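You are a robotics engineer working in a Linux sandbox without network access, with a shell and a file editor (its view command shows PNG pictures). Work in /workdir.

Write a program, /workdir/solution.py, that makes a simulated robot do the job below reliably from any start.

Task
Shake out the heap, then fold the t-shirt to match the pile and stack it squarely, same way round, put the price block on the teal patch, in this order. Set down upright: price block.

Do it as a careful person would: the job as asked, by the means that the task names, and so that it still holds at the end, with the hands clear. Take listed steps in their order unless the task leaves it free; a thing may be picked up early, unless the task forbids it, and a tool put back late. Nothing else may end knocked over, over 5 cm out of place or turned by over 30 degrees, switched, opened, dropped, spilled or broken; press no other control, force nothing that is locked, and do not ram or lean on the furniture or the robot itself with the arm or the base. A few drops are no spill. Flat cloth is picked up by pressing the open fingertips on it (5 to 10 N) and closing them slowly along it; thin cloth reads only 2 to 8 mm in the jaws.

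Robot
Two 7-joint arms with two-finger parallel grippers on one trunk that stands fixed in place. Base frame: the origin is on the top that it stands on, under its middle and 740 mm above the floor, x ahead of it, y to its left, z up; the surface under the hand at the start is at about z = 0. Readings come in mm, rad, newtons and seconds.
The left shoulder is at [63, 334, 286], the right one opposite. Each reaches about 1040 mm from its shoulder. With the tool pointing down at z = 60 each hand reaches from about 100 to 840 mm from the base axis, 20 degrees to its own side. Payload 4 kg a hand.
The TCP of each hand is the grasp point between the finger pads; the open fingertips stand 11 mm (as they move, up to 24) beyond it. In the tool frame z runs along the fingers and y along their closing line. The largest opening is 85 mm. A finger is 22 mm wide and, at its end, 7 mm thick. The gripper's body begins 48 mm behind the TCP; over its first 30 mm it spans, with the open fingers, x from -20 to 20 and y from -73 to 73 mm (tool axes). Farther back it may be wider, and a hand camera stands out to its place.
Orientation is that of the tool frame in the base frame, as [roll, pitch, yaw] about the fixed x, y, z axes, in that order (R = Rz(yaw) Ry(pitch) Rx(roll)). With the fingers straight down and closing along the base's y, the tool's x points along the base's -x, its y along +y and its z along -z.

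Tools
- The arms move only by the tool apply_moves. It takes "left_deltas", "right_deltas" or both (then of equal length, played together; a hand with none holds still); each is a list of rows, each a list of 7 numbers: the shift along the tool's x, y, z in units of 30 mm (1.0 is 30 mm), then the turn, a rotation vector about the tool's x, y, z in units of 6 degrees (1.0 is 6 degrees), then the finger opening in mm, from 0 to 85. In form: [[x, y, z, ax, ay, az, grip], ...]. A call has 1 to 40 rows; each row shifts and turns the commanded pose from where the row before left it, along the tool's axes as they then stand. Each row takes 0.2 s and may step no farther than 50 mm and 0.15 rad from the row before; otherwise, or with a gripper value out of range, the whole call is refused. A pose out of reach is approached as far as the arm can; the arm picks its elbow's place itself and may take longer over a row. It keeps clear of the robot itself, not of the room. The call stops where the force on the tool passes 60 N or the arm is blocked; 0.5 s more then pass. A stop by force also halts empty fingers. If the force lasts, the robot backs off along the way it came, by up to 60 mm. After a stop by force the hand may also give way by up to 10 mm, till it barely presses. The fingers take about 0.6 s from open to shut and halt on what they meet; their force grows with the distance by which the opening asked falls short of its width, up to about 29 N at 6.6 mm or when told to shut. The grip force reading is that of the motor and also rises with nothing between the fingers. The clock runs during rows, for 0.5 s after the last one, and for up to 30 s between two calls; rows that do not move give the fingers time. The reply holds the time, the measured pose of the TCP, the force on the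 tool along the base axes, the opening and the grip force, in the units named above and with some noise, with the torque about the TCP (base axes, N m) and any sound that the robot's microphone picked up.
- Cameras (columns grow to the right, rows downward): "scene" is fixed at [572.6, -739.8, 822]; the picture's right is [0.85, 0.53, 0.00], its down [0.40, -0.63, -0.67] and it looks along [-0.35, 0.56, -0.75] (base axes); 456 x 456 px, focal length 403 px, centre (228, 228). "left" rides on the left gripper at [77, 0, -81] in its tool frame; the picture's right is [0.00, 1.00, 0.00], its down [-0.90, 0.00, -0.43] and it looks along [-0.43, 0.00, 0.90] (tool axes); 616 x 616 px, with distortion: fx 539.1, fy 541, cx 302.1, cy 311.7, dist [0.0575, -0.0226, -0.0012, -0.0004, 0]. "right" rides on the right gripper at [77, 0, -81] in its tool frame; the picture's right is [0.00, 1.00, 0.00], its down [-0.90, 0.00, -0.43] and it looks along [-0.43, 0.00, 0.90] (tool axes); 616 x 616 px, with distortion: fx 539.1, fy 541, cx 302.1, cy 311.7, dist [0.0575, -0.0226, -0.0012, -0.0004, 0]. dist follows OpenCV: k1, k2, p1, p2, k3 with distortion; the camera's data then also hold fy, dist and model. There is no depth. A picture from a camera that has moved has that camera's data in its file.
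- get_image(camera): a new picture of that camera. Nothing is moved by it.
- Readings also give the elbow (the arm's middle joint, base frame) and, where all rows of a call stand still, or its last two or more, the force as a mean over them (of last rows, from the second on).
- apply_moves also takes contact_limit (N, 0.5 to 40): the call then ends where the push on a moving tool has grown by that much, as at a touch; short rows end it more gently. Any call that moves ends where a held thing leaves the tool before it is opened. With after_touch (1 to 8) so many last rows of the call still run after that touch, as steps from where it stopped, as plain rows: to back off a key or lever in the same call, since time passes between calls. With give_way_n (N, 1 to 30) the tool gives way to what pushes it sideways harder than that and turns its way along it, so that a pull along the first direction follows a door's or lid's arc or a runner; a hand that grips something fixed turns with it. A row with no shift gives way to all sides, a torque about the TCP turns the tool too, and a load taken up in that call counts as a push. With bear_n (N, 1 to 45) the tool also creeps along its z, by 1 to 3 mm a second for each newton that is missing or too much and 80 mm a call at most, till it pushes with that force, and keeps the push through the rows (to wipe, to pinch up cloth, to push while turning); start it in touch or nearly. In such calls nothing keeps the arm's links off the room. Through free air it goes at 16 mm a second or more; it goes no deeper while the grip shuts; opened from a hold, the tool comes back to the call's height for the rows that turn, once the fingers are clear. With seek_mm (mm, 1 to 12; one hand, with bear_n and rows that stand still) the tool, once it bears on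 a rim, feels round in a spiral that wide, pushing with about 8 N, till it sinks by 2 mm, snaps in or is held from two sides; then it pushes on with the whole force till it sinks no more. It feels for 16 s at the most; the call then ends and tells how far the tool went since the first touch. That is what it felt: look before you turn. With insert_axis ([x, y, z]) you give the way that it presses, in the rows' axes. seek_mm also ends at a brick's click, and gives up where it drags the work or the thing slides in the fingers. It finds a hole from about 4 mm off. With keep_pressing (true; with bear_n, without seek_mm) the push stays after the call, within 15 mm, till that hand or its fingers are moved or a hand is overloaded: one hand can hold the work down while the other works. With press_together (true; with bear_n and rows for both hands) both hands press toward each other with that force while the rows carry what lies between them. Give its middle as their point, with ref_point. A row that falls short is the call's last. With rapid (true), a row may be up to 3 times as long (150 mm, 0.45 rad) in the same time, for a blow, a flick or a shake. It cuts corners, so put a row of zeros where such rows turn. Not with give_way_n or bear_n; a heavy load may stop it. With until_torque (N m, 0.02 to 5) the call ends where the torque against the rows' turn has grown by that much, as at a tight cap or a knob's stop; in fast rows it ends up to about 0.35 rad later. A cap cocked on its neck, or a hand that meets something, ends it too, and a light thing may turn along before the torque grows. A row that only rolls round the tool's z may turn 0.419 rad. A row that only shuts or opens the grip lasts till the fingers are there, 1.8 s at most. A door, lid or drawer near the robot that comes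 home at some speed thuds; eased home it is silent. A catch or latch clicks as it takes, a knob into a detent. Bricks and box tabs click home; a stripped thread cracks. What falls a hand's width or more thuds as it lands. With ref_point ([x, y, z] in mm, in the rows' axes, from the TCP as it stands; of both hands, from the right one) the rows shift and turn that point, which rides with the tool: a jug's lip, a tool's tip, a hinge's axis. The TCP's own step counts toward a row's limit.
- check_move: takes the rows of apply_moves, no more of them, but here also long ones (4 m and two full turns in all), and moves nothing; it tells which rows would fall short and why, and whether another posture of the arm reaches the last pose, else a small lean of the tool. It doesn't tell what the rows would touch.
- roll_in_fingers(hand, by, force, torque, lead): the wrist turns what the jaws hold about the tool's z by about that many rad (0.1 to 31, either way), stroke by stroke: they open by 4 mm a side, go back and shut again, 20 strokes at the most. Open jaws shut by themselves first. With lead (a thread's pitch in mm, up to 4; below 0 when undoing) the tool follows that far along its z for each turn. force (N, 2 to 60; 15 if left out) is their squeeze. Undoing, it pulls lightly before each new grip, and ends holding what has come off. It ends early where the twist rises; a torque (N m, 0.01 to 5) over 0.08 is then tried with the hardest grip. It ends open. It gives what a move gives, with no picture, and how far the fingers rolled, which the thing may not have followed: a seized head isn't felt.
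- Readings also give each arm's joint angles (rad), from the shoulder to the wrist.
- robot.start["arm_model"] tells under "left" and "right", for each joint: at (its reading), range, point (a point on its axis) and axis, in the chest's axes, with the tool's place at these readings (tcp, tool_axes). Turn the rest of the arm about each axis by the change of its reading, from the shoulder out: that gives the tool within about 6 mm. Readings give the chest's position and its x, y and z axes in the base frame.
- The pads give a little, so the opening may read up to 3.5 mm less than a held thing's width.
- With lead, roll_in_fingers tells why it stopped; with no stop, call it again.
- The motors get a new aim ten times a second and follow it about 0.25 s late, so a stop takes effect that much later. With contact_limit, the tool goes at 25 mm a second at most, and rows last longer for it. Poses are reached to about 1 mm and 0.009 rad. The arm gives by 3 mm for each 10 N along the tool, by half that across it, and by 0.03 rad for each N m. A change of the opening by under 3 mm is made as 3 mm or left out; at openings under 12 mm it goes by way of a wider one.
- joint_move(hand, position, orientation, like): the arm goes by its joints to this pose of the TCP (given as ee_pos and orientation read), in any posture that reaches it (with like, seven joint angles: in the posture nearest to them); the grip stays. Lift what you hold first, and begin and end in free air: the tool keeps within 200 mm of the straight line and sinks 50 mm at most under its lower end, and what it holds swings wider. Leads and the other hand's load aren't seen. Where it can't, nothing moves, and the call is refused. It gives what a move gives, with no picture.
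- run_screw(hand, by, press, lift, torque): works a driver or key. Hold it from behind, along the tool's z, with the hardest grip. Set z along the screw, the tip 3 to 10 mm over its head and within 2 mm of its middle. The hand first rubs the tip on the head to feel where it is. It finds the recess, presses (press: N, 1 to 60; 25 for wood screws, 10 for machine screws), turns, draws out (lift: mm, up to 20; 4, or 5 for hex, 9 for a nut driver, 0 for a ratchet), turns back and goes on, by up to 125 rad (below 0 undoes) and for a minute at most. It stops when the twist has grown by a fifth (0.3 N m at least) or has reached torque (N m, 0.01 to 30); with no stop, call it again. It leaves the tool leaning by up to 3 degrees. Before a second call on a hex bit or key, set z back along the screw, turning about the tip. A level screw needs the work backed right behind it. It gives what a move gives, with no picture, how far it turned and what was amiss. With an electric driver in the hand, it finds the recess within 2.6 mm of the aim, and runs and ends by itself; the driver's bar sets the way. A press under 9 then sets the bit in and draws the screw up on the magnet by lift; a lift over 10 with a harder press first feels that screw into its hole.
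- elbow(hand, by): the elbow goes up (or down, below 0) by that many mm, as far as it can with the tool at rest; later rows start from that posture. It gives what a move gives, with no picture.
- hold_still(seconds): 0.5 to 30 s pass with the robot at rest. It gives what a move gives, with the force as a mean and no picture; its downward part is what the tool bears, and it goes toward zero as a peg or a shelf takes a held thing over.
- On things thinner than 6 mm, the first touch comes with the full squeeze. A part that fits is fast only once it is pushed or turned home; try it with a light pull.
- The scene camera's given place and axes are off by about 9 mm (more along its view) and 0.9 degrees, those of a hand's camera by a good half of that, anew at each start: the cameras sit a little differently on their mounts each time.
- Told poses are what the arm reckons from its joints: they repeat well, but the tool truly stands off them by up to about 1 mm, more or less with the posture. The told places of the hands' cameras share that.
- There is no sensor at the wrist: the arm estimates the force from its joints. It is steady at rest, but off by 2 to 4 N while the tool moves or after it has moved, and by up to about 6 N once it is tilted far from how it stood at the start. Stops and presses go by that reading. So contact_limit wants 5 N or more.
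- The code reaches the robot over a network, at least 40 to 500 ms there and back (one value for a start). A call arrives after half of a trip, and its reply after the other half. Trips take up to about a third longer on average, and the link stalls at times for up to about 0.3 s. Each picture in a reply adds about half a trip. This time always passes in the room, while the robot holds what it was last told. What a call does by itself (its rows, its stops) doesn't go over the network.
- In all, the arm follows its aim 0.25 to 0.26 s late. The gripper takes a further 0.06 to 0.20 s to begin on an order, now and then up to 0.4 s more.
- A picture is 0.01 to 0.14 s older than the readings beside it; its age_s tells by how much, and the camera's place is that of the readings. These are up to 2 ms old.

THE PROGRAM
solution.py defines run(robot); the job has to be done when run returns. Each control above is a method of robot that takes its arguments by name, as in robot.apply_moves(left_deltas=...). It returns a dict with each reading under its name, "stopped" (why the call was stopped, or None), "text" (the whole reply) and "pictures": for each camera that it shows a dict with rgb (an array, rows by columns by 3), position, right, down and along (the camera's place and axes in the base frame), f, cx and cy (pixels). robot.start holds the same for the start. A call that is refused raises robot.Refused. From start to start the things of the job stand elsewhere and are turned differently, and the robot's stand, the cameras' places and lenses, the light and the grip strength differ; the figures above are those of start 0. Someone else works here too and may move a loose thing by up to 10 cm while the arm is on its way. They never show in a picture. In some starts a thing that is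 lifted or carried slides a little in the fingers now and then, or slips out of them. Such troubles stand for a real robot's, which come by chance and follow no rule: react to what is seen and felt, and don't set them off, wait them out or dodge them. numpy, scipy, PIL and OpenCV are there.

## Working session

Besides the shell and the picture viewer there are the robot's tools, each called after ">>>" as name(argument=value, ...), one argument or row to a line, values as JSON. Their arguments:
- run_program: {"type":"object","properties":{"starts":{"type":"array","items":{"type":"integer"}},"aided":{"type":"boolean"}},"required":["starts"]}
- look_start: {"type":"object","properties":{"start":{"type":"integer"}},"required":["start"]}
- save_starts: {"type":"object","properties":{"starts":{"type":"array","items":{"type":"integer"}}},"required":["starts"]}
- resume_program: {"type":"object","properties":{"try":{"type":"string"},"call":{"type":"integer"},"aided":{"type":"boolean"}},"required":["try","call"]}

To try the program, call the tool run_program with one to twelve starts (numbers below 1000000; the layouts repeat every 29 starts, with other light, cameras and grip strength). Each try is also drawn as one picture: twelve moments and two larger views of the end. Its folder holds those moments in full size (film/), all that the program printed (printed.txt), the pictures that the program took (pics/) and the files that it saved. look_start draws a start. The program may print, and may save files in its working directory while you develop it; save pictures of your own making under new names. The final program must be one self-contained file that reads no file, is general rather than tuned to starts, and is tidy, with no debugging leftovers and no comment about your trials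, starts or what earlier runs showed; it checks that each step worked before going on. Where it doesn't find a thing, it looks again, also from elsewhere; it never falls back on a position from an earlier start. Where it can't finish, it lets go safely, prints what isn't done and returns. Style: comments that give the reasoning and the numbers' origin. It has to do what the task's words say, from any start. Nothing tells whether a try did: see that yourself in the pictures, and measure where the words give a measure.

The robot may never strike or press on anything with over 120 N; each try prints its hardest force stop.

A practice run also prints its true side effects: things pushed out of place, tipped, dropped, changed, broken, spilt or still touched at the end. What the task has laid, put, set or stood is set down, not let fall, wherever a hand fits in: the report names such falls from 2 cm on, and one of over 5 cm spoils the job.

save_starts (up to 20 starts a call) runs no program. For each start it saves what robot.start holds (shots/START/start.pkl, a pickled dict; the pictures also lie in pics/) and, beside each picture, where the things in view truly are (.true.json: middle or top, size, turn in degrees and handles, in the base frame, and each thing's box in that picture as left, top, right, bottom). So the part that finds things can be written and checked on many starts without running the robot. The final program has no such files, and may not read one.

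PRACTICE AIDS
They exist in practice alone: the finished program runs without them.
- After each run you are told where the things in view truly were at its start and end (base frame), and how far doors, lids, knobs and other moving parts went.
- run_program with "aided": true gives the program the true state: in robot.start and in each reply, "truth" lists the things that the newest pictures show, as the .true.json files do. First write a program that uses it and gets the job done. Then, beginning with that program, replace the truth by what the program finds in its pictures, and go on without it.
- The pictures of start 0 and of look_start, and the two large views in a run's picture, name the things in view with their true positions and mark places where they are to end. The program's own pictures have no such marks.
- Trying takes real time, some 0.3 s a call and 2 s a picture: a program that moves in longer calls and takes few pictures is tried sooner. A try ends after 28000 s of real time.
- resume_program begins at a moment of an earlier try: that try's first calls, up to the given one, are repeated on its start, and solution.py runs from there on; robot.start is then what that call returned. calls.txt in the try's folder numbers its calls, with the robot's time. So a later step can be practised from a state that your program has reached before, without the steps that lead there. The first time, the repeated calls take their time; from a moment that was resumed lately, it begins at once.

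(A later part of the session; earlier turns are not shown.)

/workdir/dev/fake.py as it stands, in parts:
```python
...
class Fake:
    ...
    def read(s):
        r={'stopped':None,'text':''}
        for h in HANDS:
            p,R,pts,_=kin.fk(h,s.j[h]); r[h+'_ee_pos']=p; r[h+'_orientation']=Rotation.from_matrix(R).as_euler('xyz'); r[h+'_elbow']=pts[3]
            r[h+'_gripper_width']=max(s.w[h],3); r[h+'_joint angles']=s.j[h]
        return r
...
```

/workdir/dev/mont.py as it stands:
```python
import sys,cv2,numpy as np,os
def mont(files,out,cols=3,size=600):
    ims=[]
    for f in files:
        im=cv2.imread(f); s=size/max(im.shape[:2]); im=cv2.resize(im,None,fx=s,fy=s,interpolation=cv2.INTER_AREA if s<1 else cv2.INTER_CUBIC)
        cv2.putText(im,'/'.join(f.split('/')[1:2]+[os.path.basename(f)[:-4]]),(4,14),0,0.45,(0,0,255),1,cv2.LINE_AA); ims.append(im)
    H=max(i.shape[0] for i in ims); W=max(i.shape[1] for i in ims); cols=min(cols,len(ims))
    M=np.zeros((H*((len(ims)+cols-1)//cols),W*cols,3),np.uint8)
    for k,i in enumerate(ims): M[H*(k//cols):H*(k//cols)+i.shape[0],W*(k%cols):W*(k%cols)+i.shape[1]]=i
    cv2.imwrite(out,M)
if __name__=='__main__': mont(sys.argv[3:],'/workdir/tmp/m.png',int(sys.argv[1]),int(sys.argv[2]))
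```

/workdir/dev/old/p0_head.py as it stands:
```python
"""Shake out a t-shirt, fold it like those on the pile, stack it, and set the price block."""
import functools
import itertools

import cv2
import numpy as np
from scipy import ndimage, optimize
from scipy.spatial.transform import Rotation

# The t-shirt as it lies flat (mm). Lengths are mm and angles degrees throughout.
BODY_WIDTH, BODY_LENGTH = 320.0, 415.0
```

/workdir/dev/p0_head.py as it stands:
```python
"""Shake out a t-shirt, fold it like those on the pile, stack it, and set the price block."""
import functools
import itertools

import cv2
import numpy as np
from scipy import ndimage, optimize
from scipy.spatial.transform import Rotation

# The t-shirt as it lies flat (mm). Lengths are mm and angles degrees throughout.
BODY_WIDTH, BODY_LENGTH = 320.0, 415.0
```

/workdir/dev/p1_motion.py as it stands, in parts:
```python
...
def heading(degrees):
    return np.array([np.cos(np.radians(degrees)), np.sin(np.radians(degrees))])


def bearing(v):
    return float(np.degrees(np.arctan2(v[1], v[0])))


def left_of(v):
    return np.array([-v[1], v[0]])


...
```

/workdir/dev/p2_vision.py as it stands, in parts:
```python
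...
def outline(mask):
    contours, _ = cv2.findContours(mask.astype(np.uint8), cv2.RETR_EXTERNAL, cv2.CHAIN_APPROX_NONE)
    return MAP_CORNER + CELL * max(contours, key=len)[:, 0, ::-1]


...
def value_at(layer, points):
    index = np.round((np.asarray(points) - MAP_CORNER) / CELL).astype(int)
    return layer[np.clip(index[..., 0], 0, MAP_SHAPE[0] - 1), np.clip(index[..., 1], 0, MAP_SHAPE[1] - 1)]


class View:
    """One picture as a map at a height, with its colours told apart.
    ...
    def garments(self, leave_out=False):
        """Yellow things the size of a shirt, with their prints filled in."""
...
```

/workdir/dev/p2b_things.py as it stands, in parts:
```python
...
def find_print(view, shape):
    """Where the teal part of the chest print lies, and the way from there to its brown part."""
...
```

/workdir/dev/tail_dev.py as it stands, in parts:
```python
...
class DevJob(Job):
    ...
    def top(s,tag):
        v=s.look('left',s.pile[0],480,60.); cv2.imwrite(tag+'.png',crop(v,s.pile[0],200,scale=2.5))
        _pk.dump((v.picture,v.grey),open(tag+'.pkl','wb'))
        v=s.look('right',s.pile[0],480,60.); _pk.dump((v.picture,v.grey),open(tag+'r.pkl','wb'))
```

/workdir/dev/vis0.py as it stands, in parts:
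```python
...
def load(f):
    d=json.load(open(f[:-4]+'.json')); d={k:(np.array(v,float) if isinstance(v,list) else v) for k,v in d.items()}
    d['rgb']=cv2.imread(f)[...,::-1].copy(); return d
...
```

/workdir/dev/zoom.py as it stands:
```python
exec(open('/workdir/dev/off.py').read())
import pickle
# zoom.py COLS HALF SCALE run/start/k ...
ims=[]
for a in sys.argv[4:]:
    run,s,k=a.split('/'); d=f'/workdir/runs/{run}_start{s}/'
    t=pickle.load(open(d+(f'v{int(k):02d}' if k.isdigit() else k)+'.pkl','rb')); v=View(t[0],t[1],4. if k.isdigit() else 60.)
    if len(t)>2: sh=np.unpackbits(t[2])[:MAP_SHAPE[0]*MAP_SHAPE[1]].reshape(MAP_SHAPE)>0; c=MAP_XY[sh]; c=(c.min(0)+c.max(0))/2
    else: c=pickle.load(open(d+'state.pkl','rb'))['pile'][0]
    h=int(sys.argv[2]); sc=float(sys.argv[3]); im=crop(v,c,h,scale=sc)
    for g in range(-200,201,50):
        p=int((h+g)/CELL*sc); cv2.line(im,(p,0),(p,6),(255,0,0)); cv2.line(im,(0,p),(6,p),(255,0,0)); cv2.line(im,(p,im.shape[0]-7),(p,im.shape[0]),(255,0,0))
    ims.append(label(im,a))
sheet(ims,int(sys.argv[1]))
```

View /workdir/tmp/m.png

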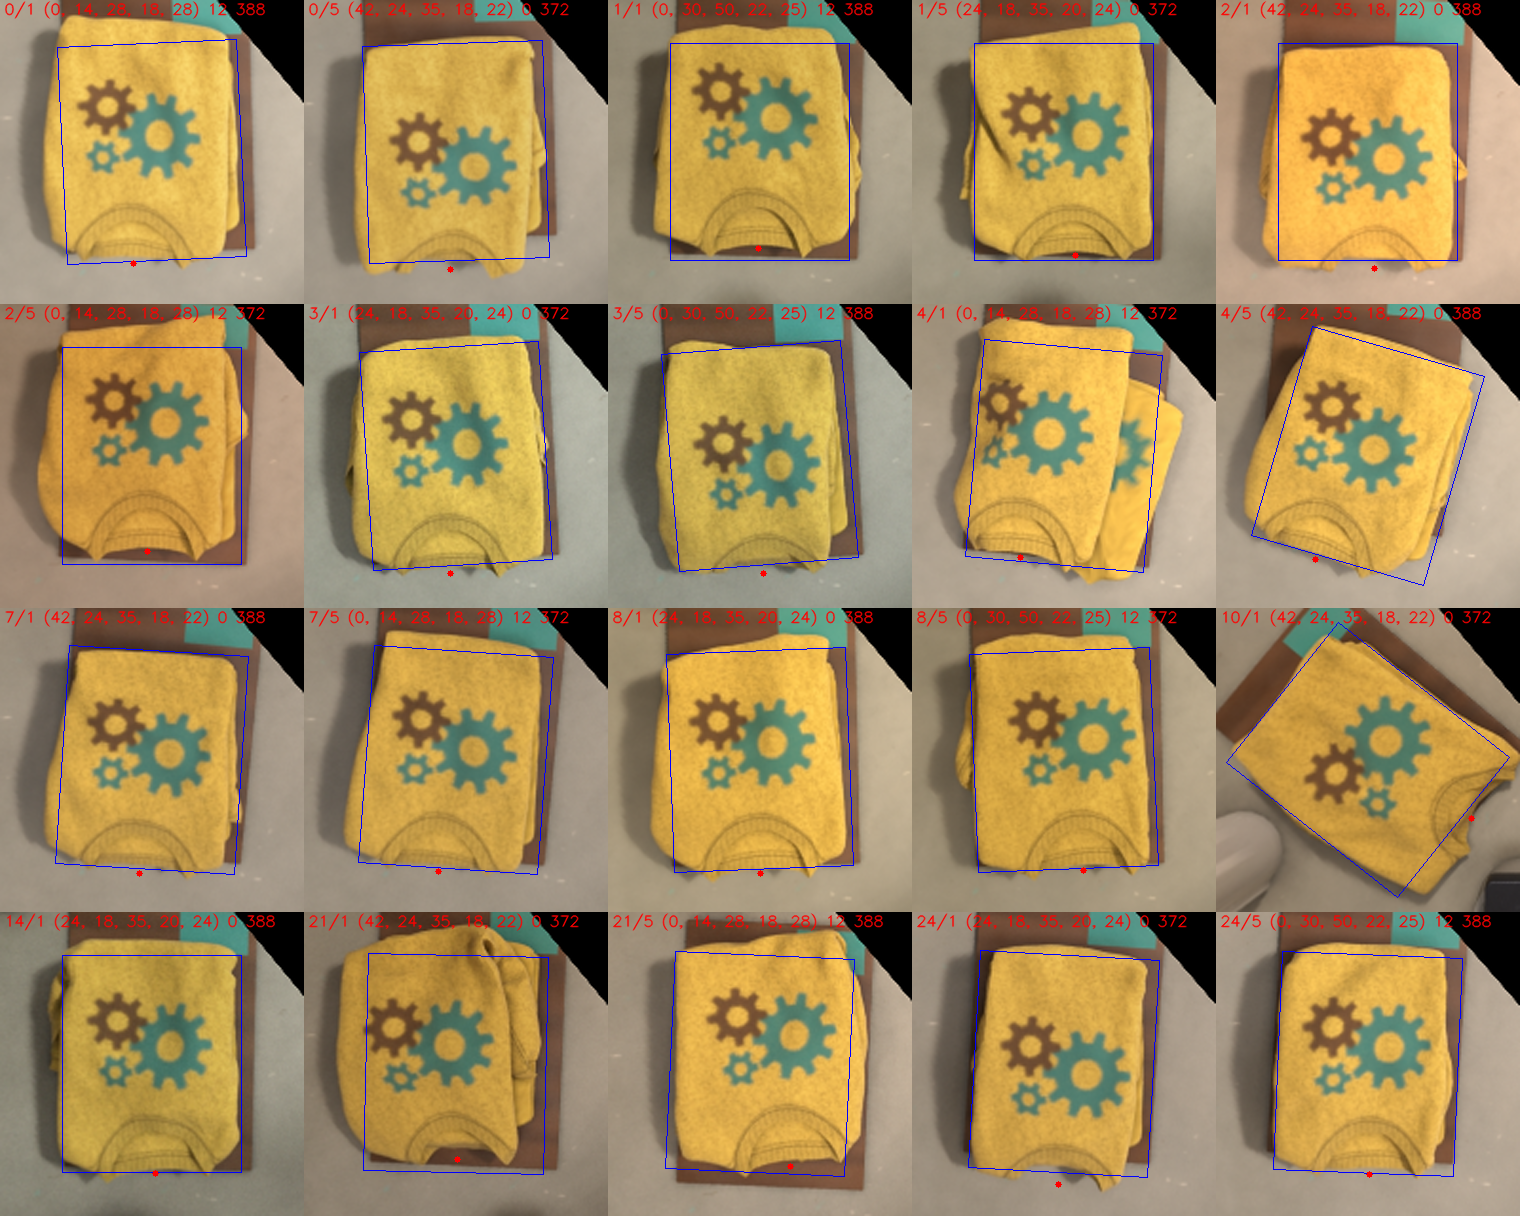

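```bash
cd /workdir; cat > tmp/a.py <<'E'
exec(open('/workdir/dev/off.py').read())
import pickle,re,pprint
I=lambda v:[int(round(float(x))) for x in v]
for s in [0,1,2,3,4,7,8,10,14,21,24]:
    txt=open(f'runs/017_start{s}/printed.txt').read()
    opt=None
    for l in txt.split('\n'):
        if l.startswith('open'): opt=l.split('] ')[1]
        m=re.match(r' top(\d) laid (.*) z',l)
        if m:
            pic,grey,pile,pp,truth=pickle.load(open(f'runs/017_start{s}/top{m[1]}.pkl','rb'))
            v=View(pic,grey,60.)
            c,al,L,W=pile
            sh=[x for x in truth if 'neck' in x][0]
            P=max([x for x in truth if 'folded' in x['name']],key=lambda x:x['centre'][2]) if any('folded' in x['name'] for x in truth) else None
            if P is None: print(s,'no pile'); continue
            tc=np.array(P['centre'][:2]); ta=heading(P['yaw']-90); ta*=np.sign(ta@al); ax=np.array([ta,left_of(ta)]).T
            cs=np.array(sh['corners']); q=(cs[:,:2]-tc)@ax
            shape=[g for g in v.garments() if value_at(g,c)][0]; a,b=((outline(shape)-tc)@ax).T
            fp=find_print(v,shape)
            print(f'{s}/{m[1]}',opt,'| perr',I((c-tc)@ax),round(bearing(al)-bearing(ta)),'cen',I((np.array(sh['centre'][:2])-tc)@ax),'corn',[I(x) for x in q],'neck',I((np.array(sh['neck'][:2])-tc)@ax),'vis',I([a.min(),a.max(),b.min(),b.max()]),'print',I((fp[0]-pp[0])@ax),round(fp[1]-pp[1]))
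E
python3 tmp/a.py
```

```text
0/1 (0, 14, 28, 18, 28) 12 388 | perr [3, 0] 1 cen [28, 11] corn [[143, 82], [-94, 111], [-113, -67], [114, -85]] neck [-113, 24] vis [-121, 147, -91, 113] print [-21, 16] -10
0/5 (42, 24, 35, 18, 22) 0 372 | perr [5, 0] 1 cen [9, 6] corn [[110, 82], [-115, 99], [-124, -70], [114, -82]] neck [-119, 8] vis [-130, 121, -97, 104] print [-51, 3] -2
1/1 (0, 30, 50, 22, 25) 12 388 | perr [2, 1] 1 cen [21, 6] corn [[130, -67], [114, 92], [-86, 110], [-85, -93]] neck [-100, 1] vis [-107, 134, -106, 110] print [-2, 8] -3
1/5 (24, 18, 35, 20, 24) 0 372 | perr [2, 1] 1 cen [21, 1] corn [[134, -76], [108, 95], [-96, 86], [-97, -93]] neck [-107, -13] vis [-115, 137, -93, 105] print [-19, 0] 4
2/1 (42, 24, 35, 18, 22) 0 388 | perr [2, 2] 2 cen [-1, 9] corn [[103, -75], [100, 90], [-130, 89], [-124, -86]] neck [-121, -9] vis [-123, 112, -103, 111] print [-45, 3] 3
2/5 (0, 14, 28, 18, 28) 12 372 | perr [2, 2] 2 cen [38, 14] corn [[150, -70], [115, 104], [-80, 109], [-88, -75]] neck [-98, 4] vis [-110, 150, -97, 120] print [-3, 10] 1
3/1 (24, 18, 35, 20, 24) 0 372 | perr [2, -1] 0 cen [11, 5] corn [[115, -78], [107, 85], [-100, 111], [-112, -85]] neck [-121, 13] vis [-128, 125, -99, 114] print [-28, 13] -7
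3/5 (0, 30, 50, 22, 25) 12 388 | perr [1, 0] 1 cen [4, 12] corn [[117, 81], [-109, 107], [-137, -51], [99, -80]] neck [-123, 5] vis [-126, 123, -90, 106] print [-51, 4] -3
4/1 (0, 14, 28, 18, 28) 12 372 | perr [17, 28] 16 cen [46, 58] corn [[110, 157], [-120, 77], [-76, -42], [160, 0]] neck [-99, 33] vis [-106, 164, -86, 153] print [-20, 14] 2
4/5 (42, 24, 35, 18, 22) 0 388 | perr [5, 6] 4 cen [16, 17] corn [[110, 94], [-105, 108], [-107, -60], [116, -73]] neck [-116, 21] vis [-117, 125, -88, 117] print [-29, 26] -5
7/1 (42, 24, 35, 18, 22) 0 388 | perr [-1, 1] 1 cen [6, 7] corn [[103, 83], [-105, 104], [-109, -85], [105, -76]] neck [-121, 4] vis [-122, 110, -98, 107] print [-31, 7] -2
7/5 (0, 14, 28, 18, 28) 12 372 | perr [1, 1] 1 cen [19, 11] corn [[127, 79], [-101, 107], [-117, -71], [123, -69]] neck [-117, 9] vis [-118, 129, -88, 110] print [-26, 5] -3
8/1 (24, 18, 35, 20, 24) 0 388 | perr [2, 0] 0 cen [15, 9] corn [[122, -78], [101, 91], [-95, 110], [-102, -85]] neck [-117, 4] vis [-124, 131, -89, 114] print [-21, 8] -1
8/5 (0, 30, 50, 22, 25) 12 372 | perr [2, 0] 0 cen [19, 5] corn [[127, -73], [119, 81], [-105, 92], [-111, -87]] neck [-115, -16] vis [-122, 132, -88, 111] print [-18, -8] 0
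10/1 (42, 24, 35, 18, 22) 0 372 | perr [2, -1] 1 cen [-2, 1] corn [[108, -79], [113, 72], [-139, 81], [-125, -101]] neck [-121, -22] vis [-143, 120, -107, 97] print [-44, -8] 4
14/1 (24, 18, 35, 20, 24) 0 388 | perr [2, 1] 1 cen [22, 5] corn [[122, -79], [118, 86], [-104, 94], [-120, -61]] neck [-113, -5] vis [-123, 130, -93, 107] print [-19, 2] -1
21/1 (42, 24, 35, 18, 22) 0 372 | perr [-24, -9] 3 cen [-1, 14] corn [[101, -60], [81, 113], [-134, 87], [-136, -70]] neck [-124, -18] vis [-132, 121, -98, 114] print [-17, 24] 9
21/5 (0, 14, 28, 18, 28) 12 388 | perr [2, -1] 1 cen [27, -13] corn [[143, -74], [108, 88], [-103, 73], [-105, -95]] neck [-102, -41] vis [-116, 145, -114, 91] print [-7, -13] 7
24/1 (24, 18, 35, 20, 24) 0 372 | perr [3, -1] 0 cen [7, 3] corn [[115, 73], [-128, 85], [-132, -69], [106, -81]] neck [-124, -1] vis [-128, 125, -87, 93] print [-47, -2] -1
24/5 (0, 30, 50, 22, 25) 12 388 | perr [2, 0] 2 cen [17, 4] corn [[111, 82], [-106, 88], [-122, -66], [120, -73]] neck [-114, -10] vis [-117, 128, -92, 95] print [-19, 2] 5
```

```bash
cd /workdir; for s in 0 1 2 3 4 7 8 10 14 21 24; do grep -H " strip" runs/017_start$s/log.txt | sed 's/runs.017_start//; s/.log.txt//'; done; python3 dev/zoom.py 6 170 1.5 017/0/9 017/0/10 017/3/9 017/3/10 017/7/9 017/7/10 017/8/9 017/8/10 017/24/9 017/24/10 017/1/9 017/1/10 017/2/9 017/2/10 017/21/9 017/21/10 017/4/9 017/4/10
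```

```text
0: strip v10 [[88, -83], [88, -91], [88, -92], [93, -95]]
0: strip v18 [[83, -79], [88, -82], [92, -84], [99, -84]]
1: strip v9 [[64, -84], [78, -89], [83, -90], [80, -98]]
1: strip v16 [[78, -77], [90, -68], [94, -78], [100, -83]]
2: strip v9 [[72, -82], [75, -89], [81, -91], [87, -95]]
2: strip v27 [[87, -67], [86, -78], [89, -82], [88, -95]]
3: strip v9 [[80, -73], [82, -78], [88, -85], [88, -99]]
3: strip v16 [[73, -81], [83, -81], [86, -84], [86, -90]]
4: strip v9 [[78, -76], [84, -86], [82, -88], [82, -91]]
4: strip v22 [[78, -81], [84, -88], [85, -91], [83, -99]]
7: strip v9 [[73, -83], [76, -88], [78, -86], [87, -89]]
7: strip v17 [[71, -84], [74, -86], [78, -88], [86, -92]]
8: strip v9 [[66, -82], [73, -89], [78, -92], [78, -98]]
8: strip v25 [[65, -74], [72, -79], [74, -84], [74, -90]]
10: strip v11 [[74, -74], [80, -79], [89, -81], [101, -80]]
14: strip v8 [[70, -78], [86, -84], [85, -85], [81, -94]]
14: strip v21 [[79, -71], [87, -79], [89, -81], [90, -92]]
21: strip v9 [[72, -90], [81, -91], [84, -91], [93, -93]]
21: strip v20 [[69, -90], [78, -90], [86, -88], [90, -96]]
24: strip v9 [[68, -76], [78, -79], [79, -83], [80, -92]]
24: strip v19 [[73, -83], [76, -84], [75, -89], [72, -97]]
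```

View /workdir/tmp/m.png

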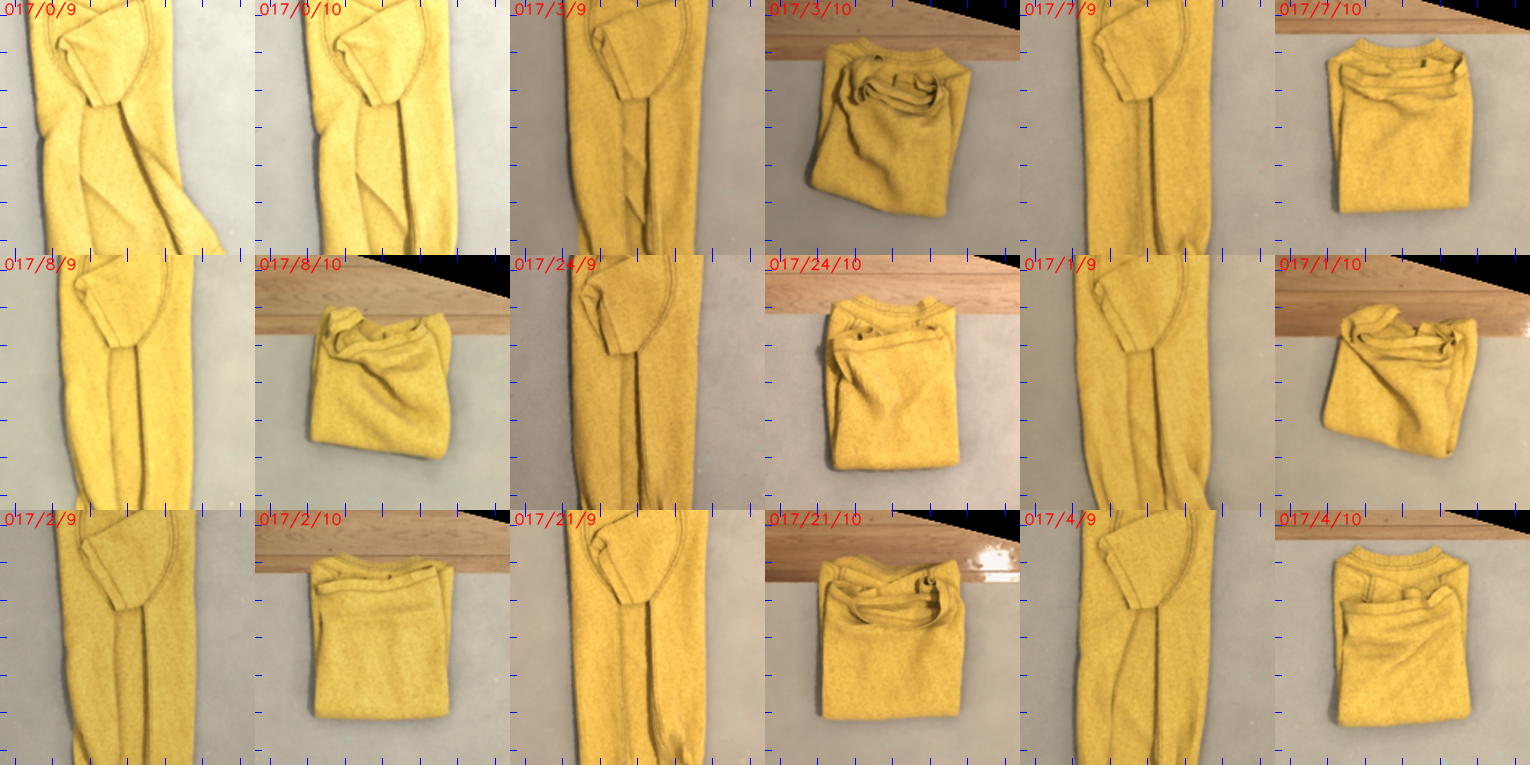

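```bash
cd /workdir; ls dev/old; grep -n -A16 "def fold_across" dev/old/p4_fold_016.py; grep -n -B1 -A12 "def turn_over" dev/old/p4_fold_016.py; cat dev/e11.py | head -30; for s in 3 8 1 7 14; do echo "-- $s"; grep -A8 -m1 " strip" runs/017_start$s/log.txt | cut -c1-190; done
```

```text
p0_head.py
p1_motion.py
p1_motion_016.py
p2_vision.py
p2b_015.py
p2b_things.py
p2b_things_016.py
p3_015.py
p3_job.py
p3_job_016.py
p4_015.py
p4_fold.py
p4_fold_016.py
p5_run.py
111:    def fold_across(self, body, shape, leeway):
112-        """Bring the hem up to just below the collar."""
113-        half, inset, closing = (62, 22, left_of(body.up)) if self.opt["v1"] == "y" else (52, 12, body.up)
114-        centre = np.mean(self.edges(body, shape, 300, 370))
115-        top = self.opt["top"] + 22 - inset
116-        targets = {hand: body.place(top, centre + side * half) for hand, side in zip(HANDS, (1, -1))}
117-        self.turn_over(self.near_grips(body, shape, half, inset, closing), targets, 18, strictness=0.5)
118-        shape, _ = self.find_shirt()
119-        length, width = np.ptp(body.own(outline(shape)), axis=0)
120-        if length > self.pile[2] + 35 + leeway or width > self.pile[3] + 45 + leeway:
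121-            raise Trouble("the shirt is not folded in half")
122-        return shape
123-
124-    # ----- stacking
125-
126-    def look_at_pile(self, height):
127-        for distance, yaw in ((490, 130), (570, 130), (540, 200)):
3-
4:    def turn_over(self, grips, targets, landing, wipe=0.0, strictness=0.8):
5-        """Carry the gripped edge over to its targets. A fold rolls on at the lightest pull but never
6-        back, so the path stays under the 45 degree slope that ends at the target."""
7-        inward = unit(sum(targets[hand] - grips[hand][0] for hand in grips))
8-        held = self.pinch_edge(grips, 10 * inward, strictness)
9-        # A grip that had to be taken farther in ends that much sooner.
10-        ways = {hand: targets[hand] + grips[hand][0] - 2 * held[hand][0] for hand in grips}
11-        far = min(np.linalg.norm(way) for way in ways.values())
12-        top = max(0.8 * far - 20, 5) / 1.7
13-        for done, z in ((top, landing + 10 + 0.9 * top), (far - 12, landing + 2), (far, landing)):
14-            self.carry({hand: held[hand][0] + done / far * ways[hand] for hand in grips}, z, 32)
15-        self.release(grips, wipe * inward if wipe else None)
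16-

K='shift slack land hem cwipe v1 half'.split()
P,Q=(14,0),(24,20)
G=[(12,8),(4,4),(20,12)]
STARTS=[0,1,2,3,4,5,7,8,11,12,21,24]
def variant(i,n):
    j=i+5*n
    return dict(zip(K,(*G[(i+n)%3],(Q,Q,P)[(i//3+2*n)%3],(14,28)[(i//2+n)%2],(18,18,0)[(j//2)%3],'yx'[(i+n)%2],(48,66)[(i//3+n+i%2*(i//6))%2])),top=398)
class DevJob2(DevJob):
    n=0
    def check_hold(s,hands):
        import sys
        if sys._getframe(1).f_code.co_name=='lay_on_pile': s.scene('hanging'); print(' hang',[s.arms.width(h) for h in HANDS])
        super().check_hold(hands)
    def shake(s,hands): Job.shake(s,hands)
    def let_go(s):
        import sys
        e=sys.exc_info()[1]; print(' trouble',s.robot.n,f'v{s.k}',e); log('   == TROUBLE',e,_tb.format_exc(limit=-4)); super().let_go()
    def shake_out(s):
        if s.n>=2 or _time.time()-_T0>5000: raise Hopeless('enough')
        b,v=super().shake_out(); s.opt=variant(s.i,s.n); s.n+=1
        print('open',f'v{s.k}',int(_time.time()-_T0),I([b.width,b.length]),*s.opt.values()); return b,v
    def fold_across(s,body,shape,leeway):
        print(' strip',f'v{s.k}',[I(s.edges(body,shape,u,u+40)) for u in (20,110,200,330)])
        shape=super().fold_across(body,shape,leeway); print(' packet',I(np.ptp(body.own(outline(shape)),axis=0))); return shape
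    def look_at_pile(s,height):
        s.seen=super().look_at_pile(height); return s.seen
    def stack_faults(s):
        f=super().stack_faults(); shape,v=s.seen
        cv2.imwrite(f'top{s.n}.png',crop(v,s.pile[0],170,scale=2.5)); _pk.dump((v.picture,v.grey,s.pile,s.pile_print,s.robot.truth),open(f'top{s.n}.pkl','wb'))
-- 3
 strip v9 [[80, -73], [82, -78], [88, -85], [88, -99]]
   == pinch {'left': ([222, -340], [2]), 'right': ([216, -444], [2])}
#102 [2067s t=315.6] call<travel 17   L[223, -340, 126, 140, 0, 0] f[1, 0, -1] w=36.1 e463 R[216, -453, 128, 92, -1, 16] f[-2, -2, -1] w=36.3 e694
#103 [2074s t=317.3] call<pinch 5   L[221, -340, 29, 140, 0, 0] f[0, 2, -2] w=36.1 e432 R[216, -450, 30, 92, -1, 16] f[0, -1, 1] w=36.3 e640
#104 [2120s t=320.8] call<pinch 5 {'bear_n': 7.0}  L[224, -341, 26, 140, 0, 0] f[1, 2, 7] w=4.0 e430 R[216, -450, 29, 92, 0, 16] f[0, -1, 8] w=2.9 e639
#105 [2216s t=327.7] call<release 26   L[574, -325, 139, 146, 18, -24] f[-2, 4, 0] w=35.6 e472 R[586, -438, 144, 98, 0, 0] f[-2, -1, 1] w=36.3 e612
#106 [2228s t=331.7] call<travel 15   L[428, 352, 332, 154, -6, 0] f[0, 1, -1] w=85.1 e694 R[488, -384, 537, 165, 9, -3] f[-1, 0, 0] w=85.1 e693
#107 [2231s t=None] call<snap get_image {'camera': 'right'} 
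       [[603, -409, 7], [628, -377, 37], [558, -444, 8], [576, -352, 9]] neck [637, -405, -5] open 0.27 top 56.0
-- 8
 strip v9 [[66, -82], [73, -89], [78, -92], [78, -98]]
   == pinch {'left': ([256, -336], [2]), 'right': ([240, -441], [2])}
#103 [2036s t=296.7] call<travel 20   L[256, -335, 121, 140, 0, 0] f[0, 0, 1] w=35.6 e454 R[242, -447, 125, 92, 0, 12] f[2, 0, 2] w=36.0 e696
#104 [2043s t=298.5] call<pinch 5   L[255, -336, 28, 140, 0, 0] f[0, -1, 2] w=35.6 e424 R[241, -447, 30, 92, 0, 12] f[1, 0, -1] w=36.0 e645
#105 [2155s t=306.0] call<pinch 5 {'bear_n': 7.0}  L[257, -337, 28, 140, 0, 0] f[0, 2, 7] w=4.4 e421 R[241, -446, 29, 92, 0, 12] f[4, -1, 8] w=4.8 e644
#106 [2242s t=312.4] call<release 26   L[606, -316, 145, 150, 24, -18] f[-1, -1, -1] w=36.0 e442 R[619, -430, 144, 102, 0, 0] f[0, 1, 1] w=35.6 e590
#107 [2261s t=316.9] call<travel 15   L[431, 343, 329, 152, -6, 0] f[0, 1, 0] w=85.2 e692 R[478, -405, 536, 165, 12, 0] f[1, 0, 0] w=85.2 e698
#108 [2263s t=None] call<snap get_image {'camera': 'right'} 
       [[626, -391, 29], [634, -361, 31], [593, -405, 18], [601, -326, 10]] neck [642, -386, -45] open 0.22 top 47.0
-- 1
 strip v9 [[64, -84], [78, -89], [83, -90], [80, -98]]
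   == pinch {'left': ([152, -372], [3]), 'right': ([150, -476], [3])}
#114 [2214s t=341.9] call<travel 19   L[154, -371, 128, 188, -12, -6] f[0, -3, 0] w=36.4 e471 R[150, -483, 126, 92, 0, 16] f[1, 1, 0] w=36.4 e695
#115 [2224s t=344.0] call<pinch 5   L[157, -371, 31, 188, -12, -2] f[1, -2, -1] w=36.4 e404 R[150, -484, 30, 92, -1, 16] f[1, 2, 2] w=36.4 e640
#116 [2276s t=347.6] call<pinch 5 {'bear_n': 7.0}  L[156, -374, 30, 188, -12, -2] f[1, -2, 7] w=4.3 e402 R[151, -483, 29, 92, 0, 16] f[4, 1, 7] w=4.3 e640
#117 [2403s t=355.2] call<release 27   L[510, -343, 141, 191, 18, -17] f[-1, -2, 1] w=36.0 e473 R[522, -457, 140, 95, -1, 0] f[1, 1, 0] w=36.4 e637
#118 [2408s t=359.1] call<travel 15   L[430, 324, 329, 149, -6, 0] f[2, -2, 1] w=85.3 e696 R[433, -460, 505, 165, 6, 3] f[2, 1, 1] w=85.0 e699
#119 [2410s t=None] call<snap get_image {'camera': 'right'} 
       [[543, -449, 17], [553, -402, 21], [488, -437, 6], [503, -348, 9]] neck [538, -422, -39] open 0.22 top 65.0
-- 7
 strip v9 [[73, -83], [76, -88], [78, -86], [87, -89]]
   == pinch {'left': ([186, -220], [0]), 'right': ([192, -324], [0])}
#105 [1972s t=302.9] call<travel 18   L[184, -220, 123, 92, 0, 1] f[0, 0, -1] w=36.0 e580 R[194, -341, 127, 100, -7, 39] f[0, 2, -2] w=36.3 e667
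#106 [1979s t=304.4] call<pinch 5   L[188, -220, 29, 92, 0, 0] f[1, 0, 1] w=36.0 e540 R[194, -340, 30, 100, -7, 40] f[1, 4, 0] w=36.3 e578
#107 [2137s t=316.2] call<pinch 5 {'bear_n': 7.0}  L[189, -221, 28, 92, 1, -1] f[3, 1, 7] w=3.3 e539 R[194, -336, 28, 100, -7, 40] f[1, 2, 12] w=4.3 e574
#108 [2225s t=322.8] call<release 26   L[564, -214, 144, 90, 6, -12] f[0, 1, 0] w=36.0 e492 R[570, -334, 145, 98, -6, 24] f[1, 3, -2] w=36.3 e592
#109 [2234s t=326.6] call<travel 12   L[433, 307, 330, 146, -6, 0] f[1, 0, 0] w=85.1 e690 R[458, -269, 539, 165, 9, -3] f[0, 1, 0] w=85.1 e698
#110 [2237s t=None] call<snap get_image {'camera': 'right'} 
       [[589, -313, 9], [578, -257, 9], [528, -290, 13], [520, -206, 13]] neck [605, -273, 2] open 0.26 top 44.0
-- 14
 strip v8 [[70, -78], [86, -84], [85, -85], [81, -94]]
   == pinch {'left': ([154, -370], [2]), 'right': ([136, -474], [2])}
#97 [1757s t=295.4] call<travel 17   L[158, -369, 128, 196, -11, -3] f[-1, -1, 0] w=36.3 e451 R[137, -484, 127, 92, 0, 20] f[-1, 2, 1] w=36.3 e690
#98 [1767s t=297.2] call<pinch 5   L[158, -369, 31, 196, -12, -4] f[-1, -1, 2] w=36.3 e423 R[137, -483, 30, 92, -1, 20] f[-2, 1, -1] w=36.3 e633
#99 [1851s t=304.5] call<pinch 5 {'bear_n': 7.0}  L[157, -371, 28, 196, -11, -4] f[0, -3, 7] w=8.6 e422 R[137, -481, 28, 92, -1, 20] f[0, 1, 8] w=3.9 e631
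#100 [1949s t=311.1] call<release 26   L[496, -349, 142, 207, 12, -18] f[-2, -1, 0] w=36.3 e459 R[504, -461, 143, 103, 0, 0] f[-2, 3, -1] w=35.9 e647
#101 [1962s t=315.2] call<travel 15   L[427, 329, 329, 150, -6, 0] f[-2, -1, 0] w=85.0 e697 R[456, -409, 505, 165, 3, -3] f[-2, 1, -1] w=85.0 e696
#102 [1965s t=None] call<snap get_image {'camera': 'right'} 
       [[537, -443, 3], [547, -375, 10], [487, -448, 10], [495, -348, 10]] neck [544, -436, -26] open 0.26 top 45.0
```

```bash
cd /workdir; for s in 4 21 24 0; do echo "-- $s"; grep -E "lay_on_pile|call<release" runs/017_start$s/log.txt | grep -A1 lay_on_pile | grep -v "^--" | cut -c1-210 | head -8; done; cat dev/t3.py dev/fake.py
```

```text
-- 4
#117 [2525s t=353.3] call<lay_on_pile 31   L[209, 95, 338, 248, -32, 1] f[-23, -2, 6] w=8.0 e695 R[217, -1, 331, 80, -29, 7] f[26, 0, -8] w=8.0 e688
#118 [2766s t=360.0] call<release 24   L[451, 93, 64, 241, -5, 1] f[1, 0, 0] w=13.6 e597 R[464, -11, 113, 73, -2, 12] f[-1, -1, 1] w=14.0 e623
#259 [6136s t=836.8] call<lay_on_pile 33   L[207, 104, 333, 248, -36, 0] f[1, 0, 0] w=7.6 e691 R[178, 7, 333, 80, -30, 11] f[0, 0, 0] w=7.6 e696
#260 [6195s t=843.4] call<release 24   L[462, 28, 97, 248, -36, 6] f[0, -1, 0] w=24.4 e455 R[434, -69, 96, 80, -36, 18] f[0, -2, 0] w=24.4 e536
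-- 21
#119 [2708s t=388.4] call<lay_on_pile 32   L[115, 112, 339, 252, -41, 2] f[-31, -6, 14] w=6.5 e702 R[136, 18, 329, 84, -37, 6] f[35, 6, -18] w=4.8 e689
#120 [2834s t=395.6] call<release 26   L[367, 139, 62, 242, -50, -1] f[-6, 0, 8] w=25.8 e496 R[396, 30, 133, 74, -30, 12] f[3, 1, 0] w=23.5 e565
#138 [3218s t=449.5] call<lay_on_pile 20   L[126, 114, 331, 260, -54, -6] f[-2, 0, -3] w=2.0 e692 R[115, 20, 335, 92, -24, 0] f[5, 1, 0] w=4.1 e697
#139 [3291s t=456.4] call<release 27   L[392, 110, 94, 260, -12, -6] f[-1, -1, 0] w=29.9 e635 R[382, 12, 90, 92, 0, 0] f[1, 0, -2] w=29.9 e622
#263 [6666s t=917.2] call<lay_on_pile 33   L[152, 129, 329, 264, -54, -12] f[-3, 2, -4] w=4.8 e689 R[135, 28, 333, 96, -18, 0] f[3, 0, 0] w=6.8 e697
#264 [6722s t=923.3] call<release 24   L[395, 115, 90, 265, -12, -6] f[-4, 2, -1] w=15.0 e628 R[387, 14, 89, 97, 0, -1] f[0, 1, 0] w=13.9 e620
-- 24
#117 [2881s t=392.9] call<lay_on_pile 30   L[224, 301, 335, 256, -42, 6] f[0, 0, 0] w=6.1 e696 R[211, 200, 334, 88, -24, 18] f[0, 0, -2] w=6.4 e653
#118 [2971s t=399.7] call<release 24   L[479, 288, 97, 257, -24, 0] f[-1, 0, 1] w=18.0 e570 R[472, 187, 96, 89, -18, 12] f[-1, 1, 0] w=18.3 e465
#136 [3348s t=450.9] call<lay_on_pile 18   L[222, 300, 332, 259, -42, 6] f[0, -2, 2] w=4.1 e697 R[212, 197, 330, 83, -30, 24] f[1, 2, 0] w=4.3 e655
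#137 [3409s t=456.9] call<release 24   L[487, 287, 94, 259, -42, 0] f[0, 0, 2] w=24.1 e483 R[476, 187, 96, 83, -24, 12] f[-2, 0, 1] w=24.4 e422
#247 [6383s t=871.2] call<lay_on_pile 30   L[221, 300, 334, 258, -42, 6] f[0, 0, 2] w=6.4 e696 R[209, 201, 334, 90, -24, 12] f[-2, 0, 0] w=7.5 e634
#248 [6477s t=878.7] call<release 27   L[483, 291, 91, 259, 0, 0] f[0, 0, 1] w=29.9 e636 R[478, 191, 94, 91, 0, 12] f[-1, 1, -1] w=30.4 e532
-- 0
#122 [2866s t=429.1] call<lay_on_pile 31   L[211, 166, 332, 261, -42, -6] f[0, -1, 1] w=7.0 e693 R[208, 68, 334, 93, -12, 0] f[0, -2, 0] w=6.1 e680
#123 [2952s t=435.3] call<release 24   L[455, 177, 90, 258, 0, -6] f[-1, 1, 0] w=14.4 e638 R[458, 74, 89, 91, 0, 6] f[-2, -1, 2] w=14.1 e580
#239 [5751s t=870.3] call<lay_on_pile 30   L[208, 166, 334, 267, -42, 0] f[0, 0, 0] w=6.7 e691 R[196, 71, 334, 99, -6, 0] f[1, -1, 0] w=7.0 e687
#240 [5819s t=877.0] call<release 26   L[472, 179, 96, 268, -42, -6] f[1, 0, 0] w=24.0 e483 R[474, 77, 98, 99, -36, 6] f[-1, 1, 1] w=24.0 e417
exec(open('/workdir/dev/fake.py').read())
import time,os
def I(v): return [int(round(float(x))) for x in v]
for s in [int(a) for a in sys.argv[1:]]:
    f,job,H,P,B,A=make(s); t0=time.time(); job.opt=dict(cwipe=12,top=388,lay=[(0,14,28,18,28),(0,30,50,22,25),(42,24,35,18,22),(24,18,35,20,24)][int(os.environ.get('LAY',2))])
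    f.times=[]
    job.edge=B['centre'][0]+56; job.edge=524 if job.edge<540 else 570 if job.edge<585 else 624
    job.spot=np.array([max(136,job.edge-405),P['centre'][1]-388])
    if s==10: job.spot,job.edge=np.array([248.,-204]),724
    S=job.spot; X,Y=np.array([1.,0]),np.array([0,1.]); job.shirt_at=S+[210,0]
    if os.environ.get('ALL'):
        step(f,'look',job.look,'right',H['centre'][:2],660); step(f,'look',job.look,'right',H['centre'][:2],480)
        step(f,'cone',job.hang_from,(np.array(H['own_corners'][2][:2]),job.pile[1]))
        step(f,'look',job.look,'right',job.shirt_at,660)
        step(f,'pair',job.spread,(S+[190,215],X),(S+[200,-220],X))
        step(f,'look',job.look,'right',job.shirt_at,660)
        step(f,'pair2',job.spread,(S+[12,235],X),(S+[300,-110],Y))
        step(f,'look',job.look,'right',job.shirt_at,660)
        step(f,'hem',job.spread,(S+[290,148],heading(-45)),(S+[290,-148],heading(45)),hem=True)
    step(f,'look',job.look,'right',job.shirt_at,660)
    pts=[(0,160),(280,160),(260,205),(330,245),(395,95),(415,55),(400,0)]; pts+= [(u,-v) for u,v in pts[-2::-1]]
    shape=polygon(S+np.array(pts)); body=Body(shape,S+[0,160],S-[0,160])
    strip=polygon(S+np.array([(0,80),(395,88),(435,55),(420,0),(435,-55),(395,-88),(0,-80)]))
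    flare=strip|polygon(S+np.array([(0,90),(45,143),(110,85),(110,-85),(45,-143),(0,-90)]))
    pk=strip&(MAP_XY[...,0]>S[0]+205); cur=[flare,strip,pk]
    def fs(*a): job.look('right',job.shirt_at,660); return cur.pop(0) if len(cur)>1 else cur[0],None
    job.find_shirt=fs
    step(f,'sides',job.fold_sides,body,0); cur=[pk]
    step(f,f'across',job.fold_across,body,strip,0)
    step(f,'lookpile',job.look,'left',job.pile[0],440,46); cam=job.arms.pose['left'][:3]+tool_axes(job.arms.pose['left'][3],job.arms.pose['left'][4:])@CAMERA_PLACE
    job.arms.width=lambda h:7
    rel=job.release
    def release(h,*a,**k):
        if len(a)>1: f.leans=[I(job.arms.end[x][3:]) for x in h]
        rel(h,*a,**k)
    job.release=release; f.leans=None
    step(f,f'stack',job.stack,body,pk)
    step(f,'look',job.look,'left',job.pile[0],440,60); step(f,'off',job.take_off_pile)
    print(s,f'gap {f.mingap:.0f}@{f.gaptag} back {f.minback:.0f}@{f.backtag} leans {f.leans} cpu {time.time()-t0:.0f}',[i for i in dict.fromkeys(f.issues) if 'elbow' not in i])
exec(open('/workdir/dev/off.py').read())
import kin,pickle
class Fake:
    class Refused(Exception): pass
    def __init__(s,st,verbose=False):
        s.j={h:np.array(st[h+'_joint angles']) for h in HANDS}; s.w={h:85. for h in HANDS}; s.t=0; s.n=0; s.issues=[]; s.mingap=999; s.v=verbose
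        s.start=s.read(); s.tag=''; s.back=None; s.minback=999
    def read(s):
        r={'stopped':None,'text':''}
        for h in HANDS:
            p,R,pts,_=kin.fk(h,s.j[h]); r[h+'_ee_pos']=p; r[h+'_orientation']=Rotation.from_matrix(R).as_euler('xyz'); r[h+'_elbow']=pts[3]
            r[h+'_gripper_width']=max(s.w[h],3); r[h+'_joint angles']=s.j[h]
        return r
    def gap(s):
        A=[]
        for h in HANDS:
            p,R,pts,_=kin.fk(h,s.j[h]); L=np.vstack([np.linspace(SHOULDER[h]*[1,1,0],SHOULDER[h],6),np.linspace(SHOULDER[h],pts[3],8),np.linspace(pts[3],p-310*R[:,2],7)])
            A.append((np.vstack([L,p+HAND_BALLS[:,:3]@R.T]),np.r_[np.full(len(L),50.),HAND_BALLS[:,3]]))
            if s.back is not None:
                P,r=A[-1]; b=((P[7:,:2]@s.back[0])-r[7:]).min()-s.back[1]
                if b<s.minback: s.minback=b; s.backtag=s.tag
            P,r=A[-1]; post=(np.hypot(P[:,0],P[:,1])-r).min()-25
            if post<10: s.issues.append(f'{s.tag}:post{h[0]}{post:.0f}')
        (a,ra),(b,rb)=A; return (np.linalg.norm(a[:,None]-b,axis=-1)-ra[:,None]-rb).min()
    def apply_moves(s,**kw):
        s.n+=1; H=[h for h in HANDS if h+'_deltas' in kw]; cur={h:kin.fk(h,s.j[h])[:2] for h in H}
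        N=len(kw[H[0]+'_deltas']); assert 1<=N<=40; s.t+=.8
        for i in range(N):
            dt=.2; bad=False
            for h in H:
                d=np.array(kw[h+'_deltas'][i]); p,R=cur[h]; p=p+R@d[:3]*30; R=R@Rotation.from_rotvec(np.radians(d[3:6]*6)).as_matrix(); cur[h]=p,R
                j,e=kin.ik(h,s.j[h],p,R); dt=max(dt,np.abs(j-s.j[h]).max()/1.0); s.j[h]=j; s.w[h]=d[6]
                if e>4: s.issues.append(f'{s.tag}:short {h} {np.round(p)} {np.round(np.degrees(j))}'); bad=True
            s.t+=dt; g=s.gap()
            if g<s.mingap: s.mingap,s.gaptag=g,s.tag
            if bad: break
        if 'bear_n' in kw: s.t+=1.5
        return s.read()
    def joint_move(s,hand,position,orientation,like):
        s.j[hand],e=kin.ik(hand,like,np.array(position),Rotation.from_euler('xyz',orientation).as_matrix(),its=100); s.t+=5
        if s.tag: s.issues.append(s.tag+':swing')
        return s.read()
    def elbow(s,hand,by):
        p,R,pts,_=kin.fk(hand,s.j[hand]); j=s.j[hand].copy(); s.t+=1.5; s.issues.append(s.tag+':elbow'+hand[0])
        for _ in range(30):
            c=j.copy(); c[2]-=np.clip(c[2],-.1,.1); c,e=kin.ik(hand,c,p,R)
            if e>1: break
            j=c
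        s.j[hand]=j; return s.read()
def layout(s):
    T=json.load(open(f'/workdir/shots/{s}/pics/000_scene.true.json'))['things']
    P=max([t for t in T if 'folded' in t['name']],key=lambda t:t['centre'][2]); B=[t for t in T if 'block' in t['name']][0]; A=[t for t in T if 'teal' in t['name']][0]
    return T[0],P,B,A
def make(s):
    f=Fake(pickle.load(open(f'/workdir/shots/{s}/start.pkl','rb'))); job=Job(f); H,P,B,A=layout(s)
    job.pile=(np.array(P['centre'][:2]),heading(P['yaw']-90),220.,182.); job.arms.forward=job.pile[1]
    job.snap=lambda *a:None
    job.arms.swing('left',job.rest('left')); job.arms.swing('right',job.rest('right'))
    f.back=(job.pile[1],min(SHOULDER[h][:2]@job.pile[1] for h in HANDS)-50)
    return f,job,H,P,B,A
def step(f,tag,fn,*a,**k):
    f.tag=tag; t=f.t
    try: r=fn(*a,**k)
    except Trouble as e: f.issues.append(f'{tag}:TROUBLE {e}'); r=None
    f.times=getattr(f,'times',[])+[f'{tag}{f.t-t:.0f}']; return r
```

```bash
cd /workdir; tail -60 runs/017_start8/log.txt | grep -v "^ *\[\[" | cut -c1-170 | head -50; ls runs/017_start8/pics | tail -12
```

```text
#296 [6836s t=967.5] call<pat 11   L[452, 8, 141, 180, 0, 0] f[0, -1, 1] w=85.2 e625
#297 [6839s t=969.5] call<travel 7   L[345, 3, 454, 130, 6, -6] f[0, 0, 0] w=85.2 e698 R[449, -709, 329, 150, 0, 0] f[0, 1, 0] w=85.2 e639
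#298 [6840s t=None] call<snap get_image {'camera': 'left'} 
#299 [6842s t=None] call<scene get_image {'camera': 'scene'} 
#300 [6845s t=972.2] call<travel 7   L[381, 4, 153, 180, 0, 0] f[1, 0, -1] w=85.2 e651 R[451, -710, 330, 150, 0, 0] f[0, 1, 0] w=85.2 e637
#301 [6861s t=976.2] call<iron 16   L[496, 8, 154, 180, 0, 0] f[0, -1, 0] w=85.2 e613
#302 [6865s t=979.2] call<travel 8   L[347, 4, 454, 130, 6, -6] f[-1, -2, -1] w=85.2 e698 R[450, -710, 330, 150, 0, 0] f[0, 1, 2] w=85.2 e637
#303 [6867s t=None] call<snap get_image {'camera': 'left'} 
#304 [6869s t=None] call<scene get_image {'camera': 'scene'} 
#305 [6871s t=981.9] call<travel 4   L[445, 49, 329, 130, 9, -12] f[0, 0, 0] w=85.2 e695 R[450, -710, 330, 150, 0, 0] f[1, 2, 3] w=85.2 e637
#306 [6873s t=None] call<snap get_image {'camera': 'left'} 
#307 [6875s t=983.5] call<travel 3   L[472, 115, 418, 130, 9, -9] f[1, 0, -2] w=85.2 e697 R[450, -710, 331, 150, 0, 0] f[1, 1, 1] w=85.2 e638
#308 [6877s t=None] call<snap get_image {'camera': 'left'} 
#309 [6880s t=985.6] call<travel 6   L[516, 137, 205, 172, 15, -3] f[1, -2, 0] w=85.2 e677 R[450, -710, 330, 150, 0, 0] f[1, 1, 1] w=85.2 e638
#310 [6882s t=None] call<snap get_image {'camera': 'left'} 
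#311 [6884s t=987.4] call<move_block 4   L[569, 128, 64, 172, 0, 0] f[-1, 0, 0] w=72.0 e574
#312 [6887s t=989.4] call<move_block 7 {'contact_limit': 8}  L[569, 129, 32, 173, 0, 0] f[-1, -1, 1] w=72.0 e559
#313 [6889s t=991.0] call<move_block 4   L[569, 129, 32, 173, 0, 0] f[-1, 0, 1] w=50.0 e559
#314 [6894s t=993.6] call<move_block 10   L[507, -56, 46, 180, 0, 0] f[1, 1, 0] w=50.0 e539
#315 [6900s t=996.0] call<move_block 11 {'contact_limit': 6} stopped in row 9 (left hand): the force on the tool changed by as much as was asked; the c L[506, -57, 38, 18
#316 [6904s t=998.2] call<move_block 7   L[506, -57, 108, 180, 0, 0] f[0, 1, 1] w=72.0 e567
#317 [6907s t=1000.5] call<travel 8   L[479, -16, 416, 130, 9, -12] f[0, -2, -1] w=85.2 e676 R[450, -710, 330, 150, 0, 0] f[1, 1, 1] w=85.2 e638
#318 [6909s t=None] call<snap get_image {'camera': 'left'} 
#319 [6911s t=1002.1] call<travel 3   L[403, 101, 415, 130, -3, -9] f[-2, -2, -1] w=85.2 e697 R[450, -710, 330, 150, 0, 0] f[1, 1, 1] w=85.2 e638
#320 [6913s t=None] call<snap get_image {'camera': 'left'} 
#321 [6915s t=1003.7] call<travel 3   L[422, -9, 416, 130, 8, -12] f[0, 0, -2] w=85.2 e691 R[450, -710, 330, 150, 0, 0] f[0, 1, 1] w=85.2 e638
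#322 [6917s t=None] call<snap get_image {'camera': 'left'} 
#323 [6920s t=1006.1] call<travel 6   L[462, 232, 418, 130, 3, -6] f[-1, -2, -1] w=85.2 e700 R[450, -710, 331, 150, 0, 0] f[0, 1, 0] w=85.2 e638
#324 [6921s t=None] call<snap get_image {'camera': 'left'} 
#325 [6923s t=1007.8] call<travel 3   L[381, 288, 395, 130, -15, -12] f[1, -2, 0] w=85.2 e698 R[450, -710, 330, 150, 0, 0] f[0, 2, 0] w=85.2 e638
#326 [6925s t=None] call<snap get_image {'camera': 'left'} 
#327 [6929s t=1011.1] call<travel 11   L[221, -68, 420, 130, 9, -3] f[0, 0, 0] w=85.2 e695 R[450, -710, 331, 150, 0, 0] f[0, 2, 0] w=85.2 e638
#328 [6931s t=None] call<snap get_image {'camera': 'left'} 
#329 [6935s t=1015.3] call<travel 12   L[381, 380, 391, 130, -15, 0] f[0, 0, 1] w=85.2 e697 R[450, -710, 330, 150, 0, 0] f[0, 2, 0] w=85.2 e637
#330 [6937s t=None] call<snap get_image {'camera': 'left'} 
Traceback (most recent call last):
  File "solution.py", line 1441, in run
    job.set_block(); print('block set')
    ~~~~~~~~~~~~~^^
  File "solution.py", line 1258, in set_block
    near, along = self.seek(find_block, "price block", BLOCK_TOP, near, 480)
                  ~~~~~~~~~^^^^^^^^^^^^^^^^^^^^^^^^^^^^^^^^^^^^^^^^^^^^^^^^^
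  File "solution.py", line 702, in seek
    raise Trouble(f"the {what} is not to be seen")
<run_path>.Trouble: the price block is not to be seen

369_left.json
369_left.png
371_left.json
371_left.png
373_left.json
373_left.png
375_left.json
375_left.png
377_left.json
377_left.png
379_left.json
379_left.png
```

```bash
cd /workdir; ls runs/017_start8/pics/*left.png | tail -10; python3 dev/mont.py 4 380 $(ls runs/017_start8/pics/*left.png | tail -10 | head -8)
```

```text
runs/017_start8/pics/355_left.png
runs/017_start8/pics/357_left.png
runs/017_start8/pics/359_left.png
runs/017_start8/pics/367_left.png
runs/017_start8/pics/369_left.png
runs/017_start8/pics/371_left.png
runs/017_start8/pics/373_left.png
runs/017_start8/pics/375_left.png
runs/017_start8/pics/377_left.png
runs/017_start8/pics/379_left.png
```

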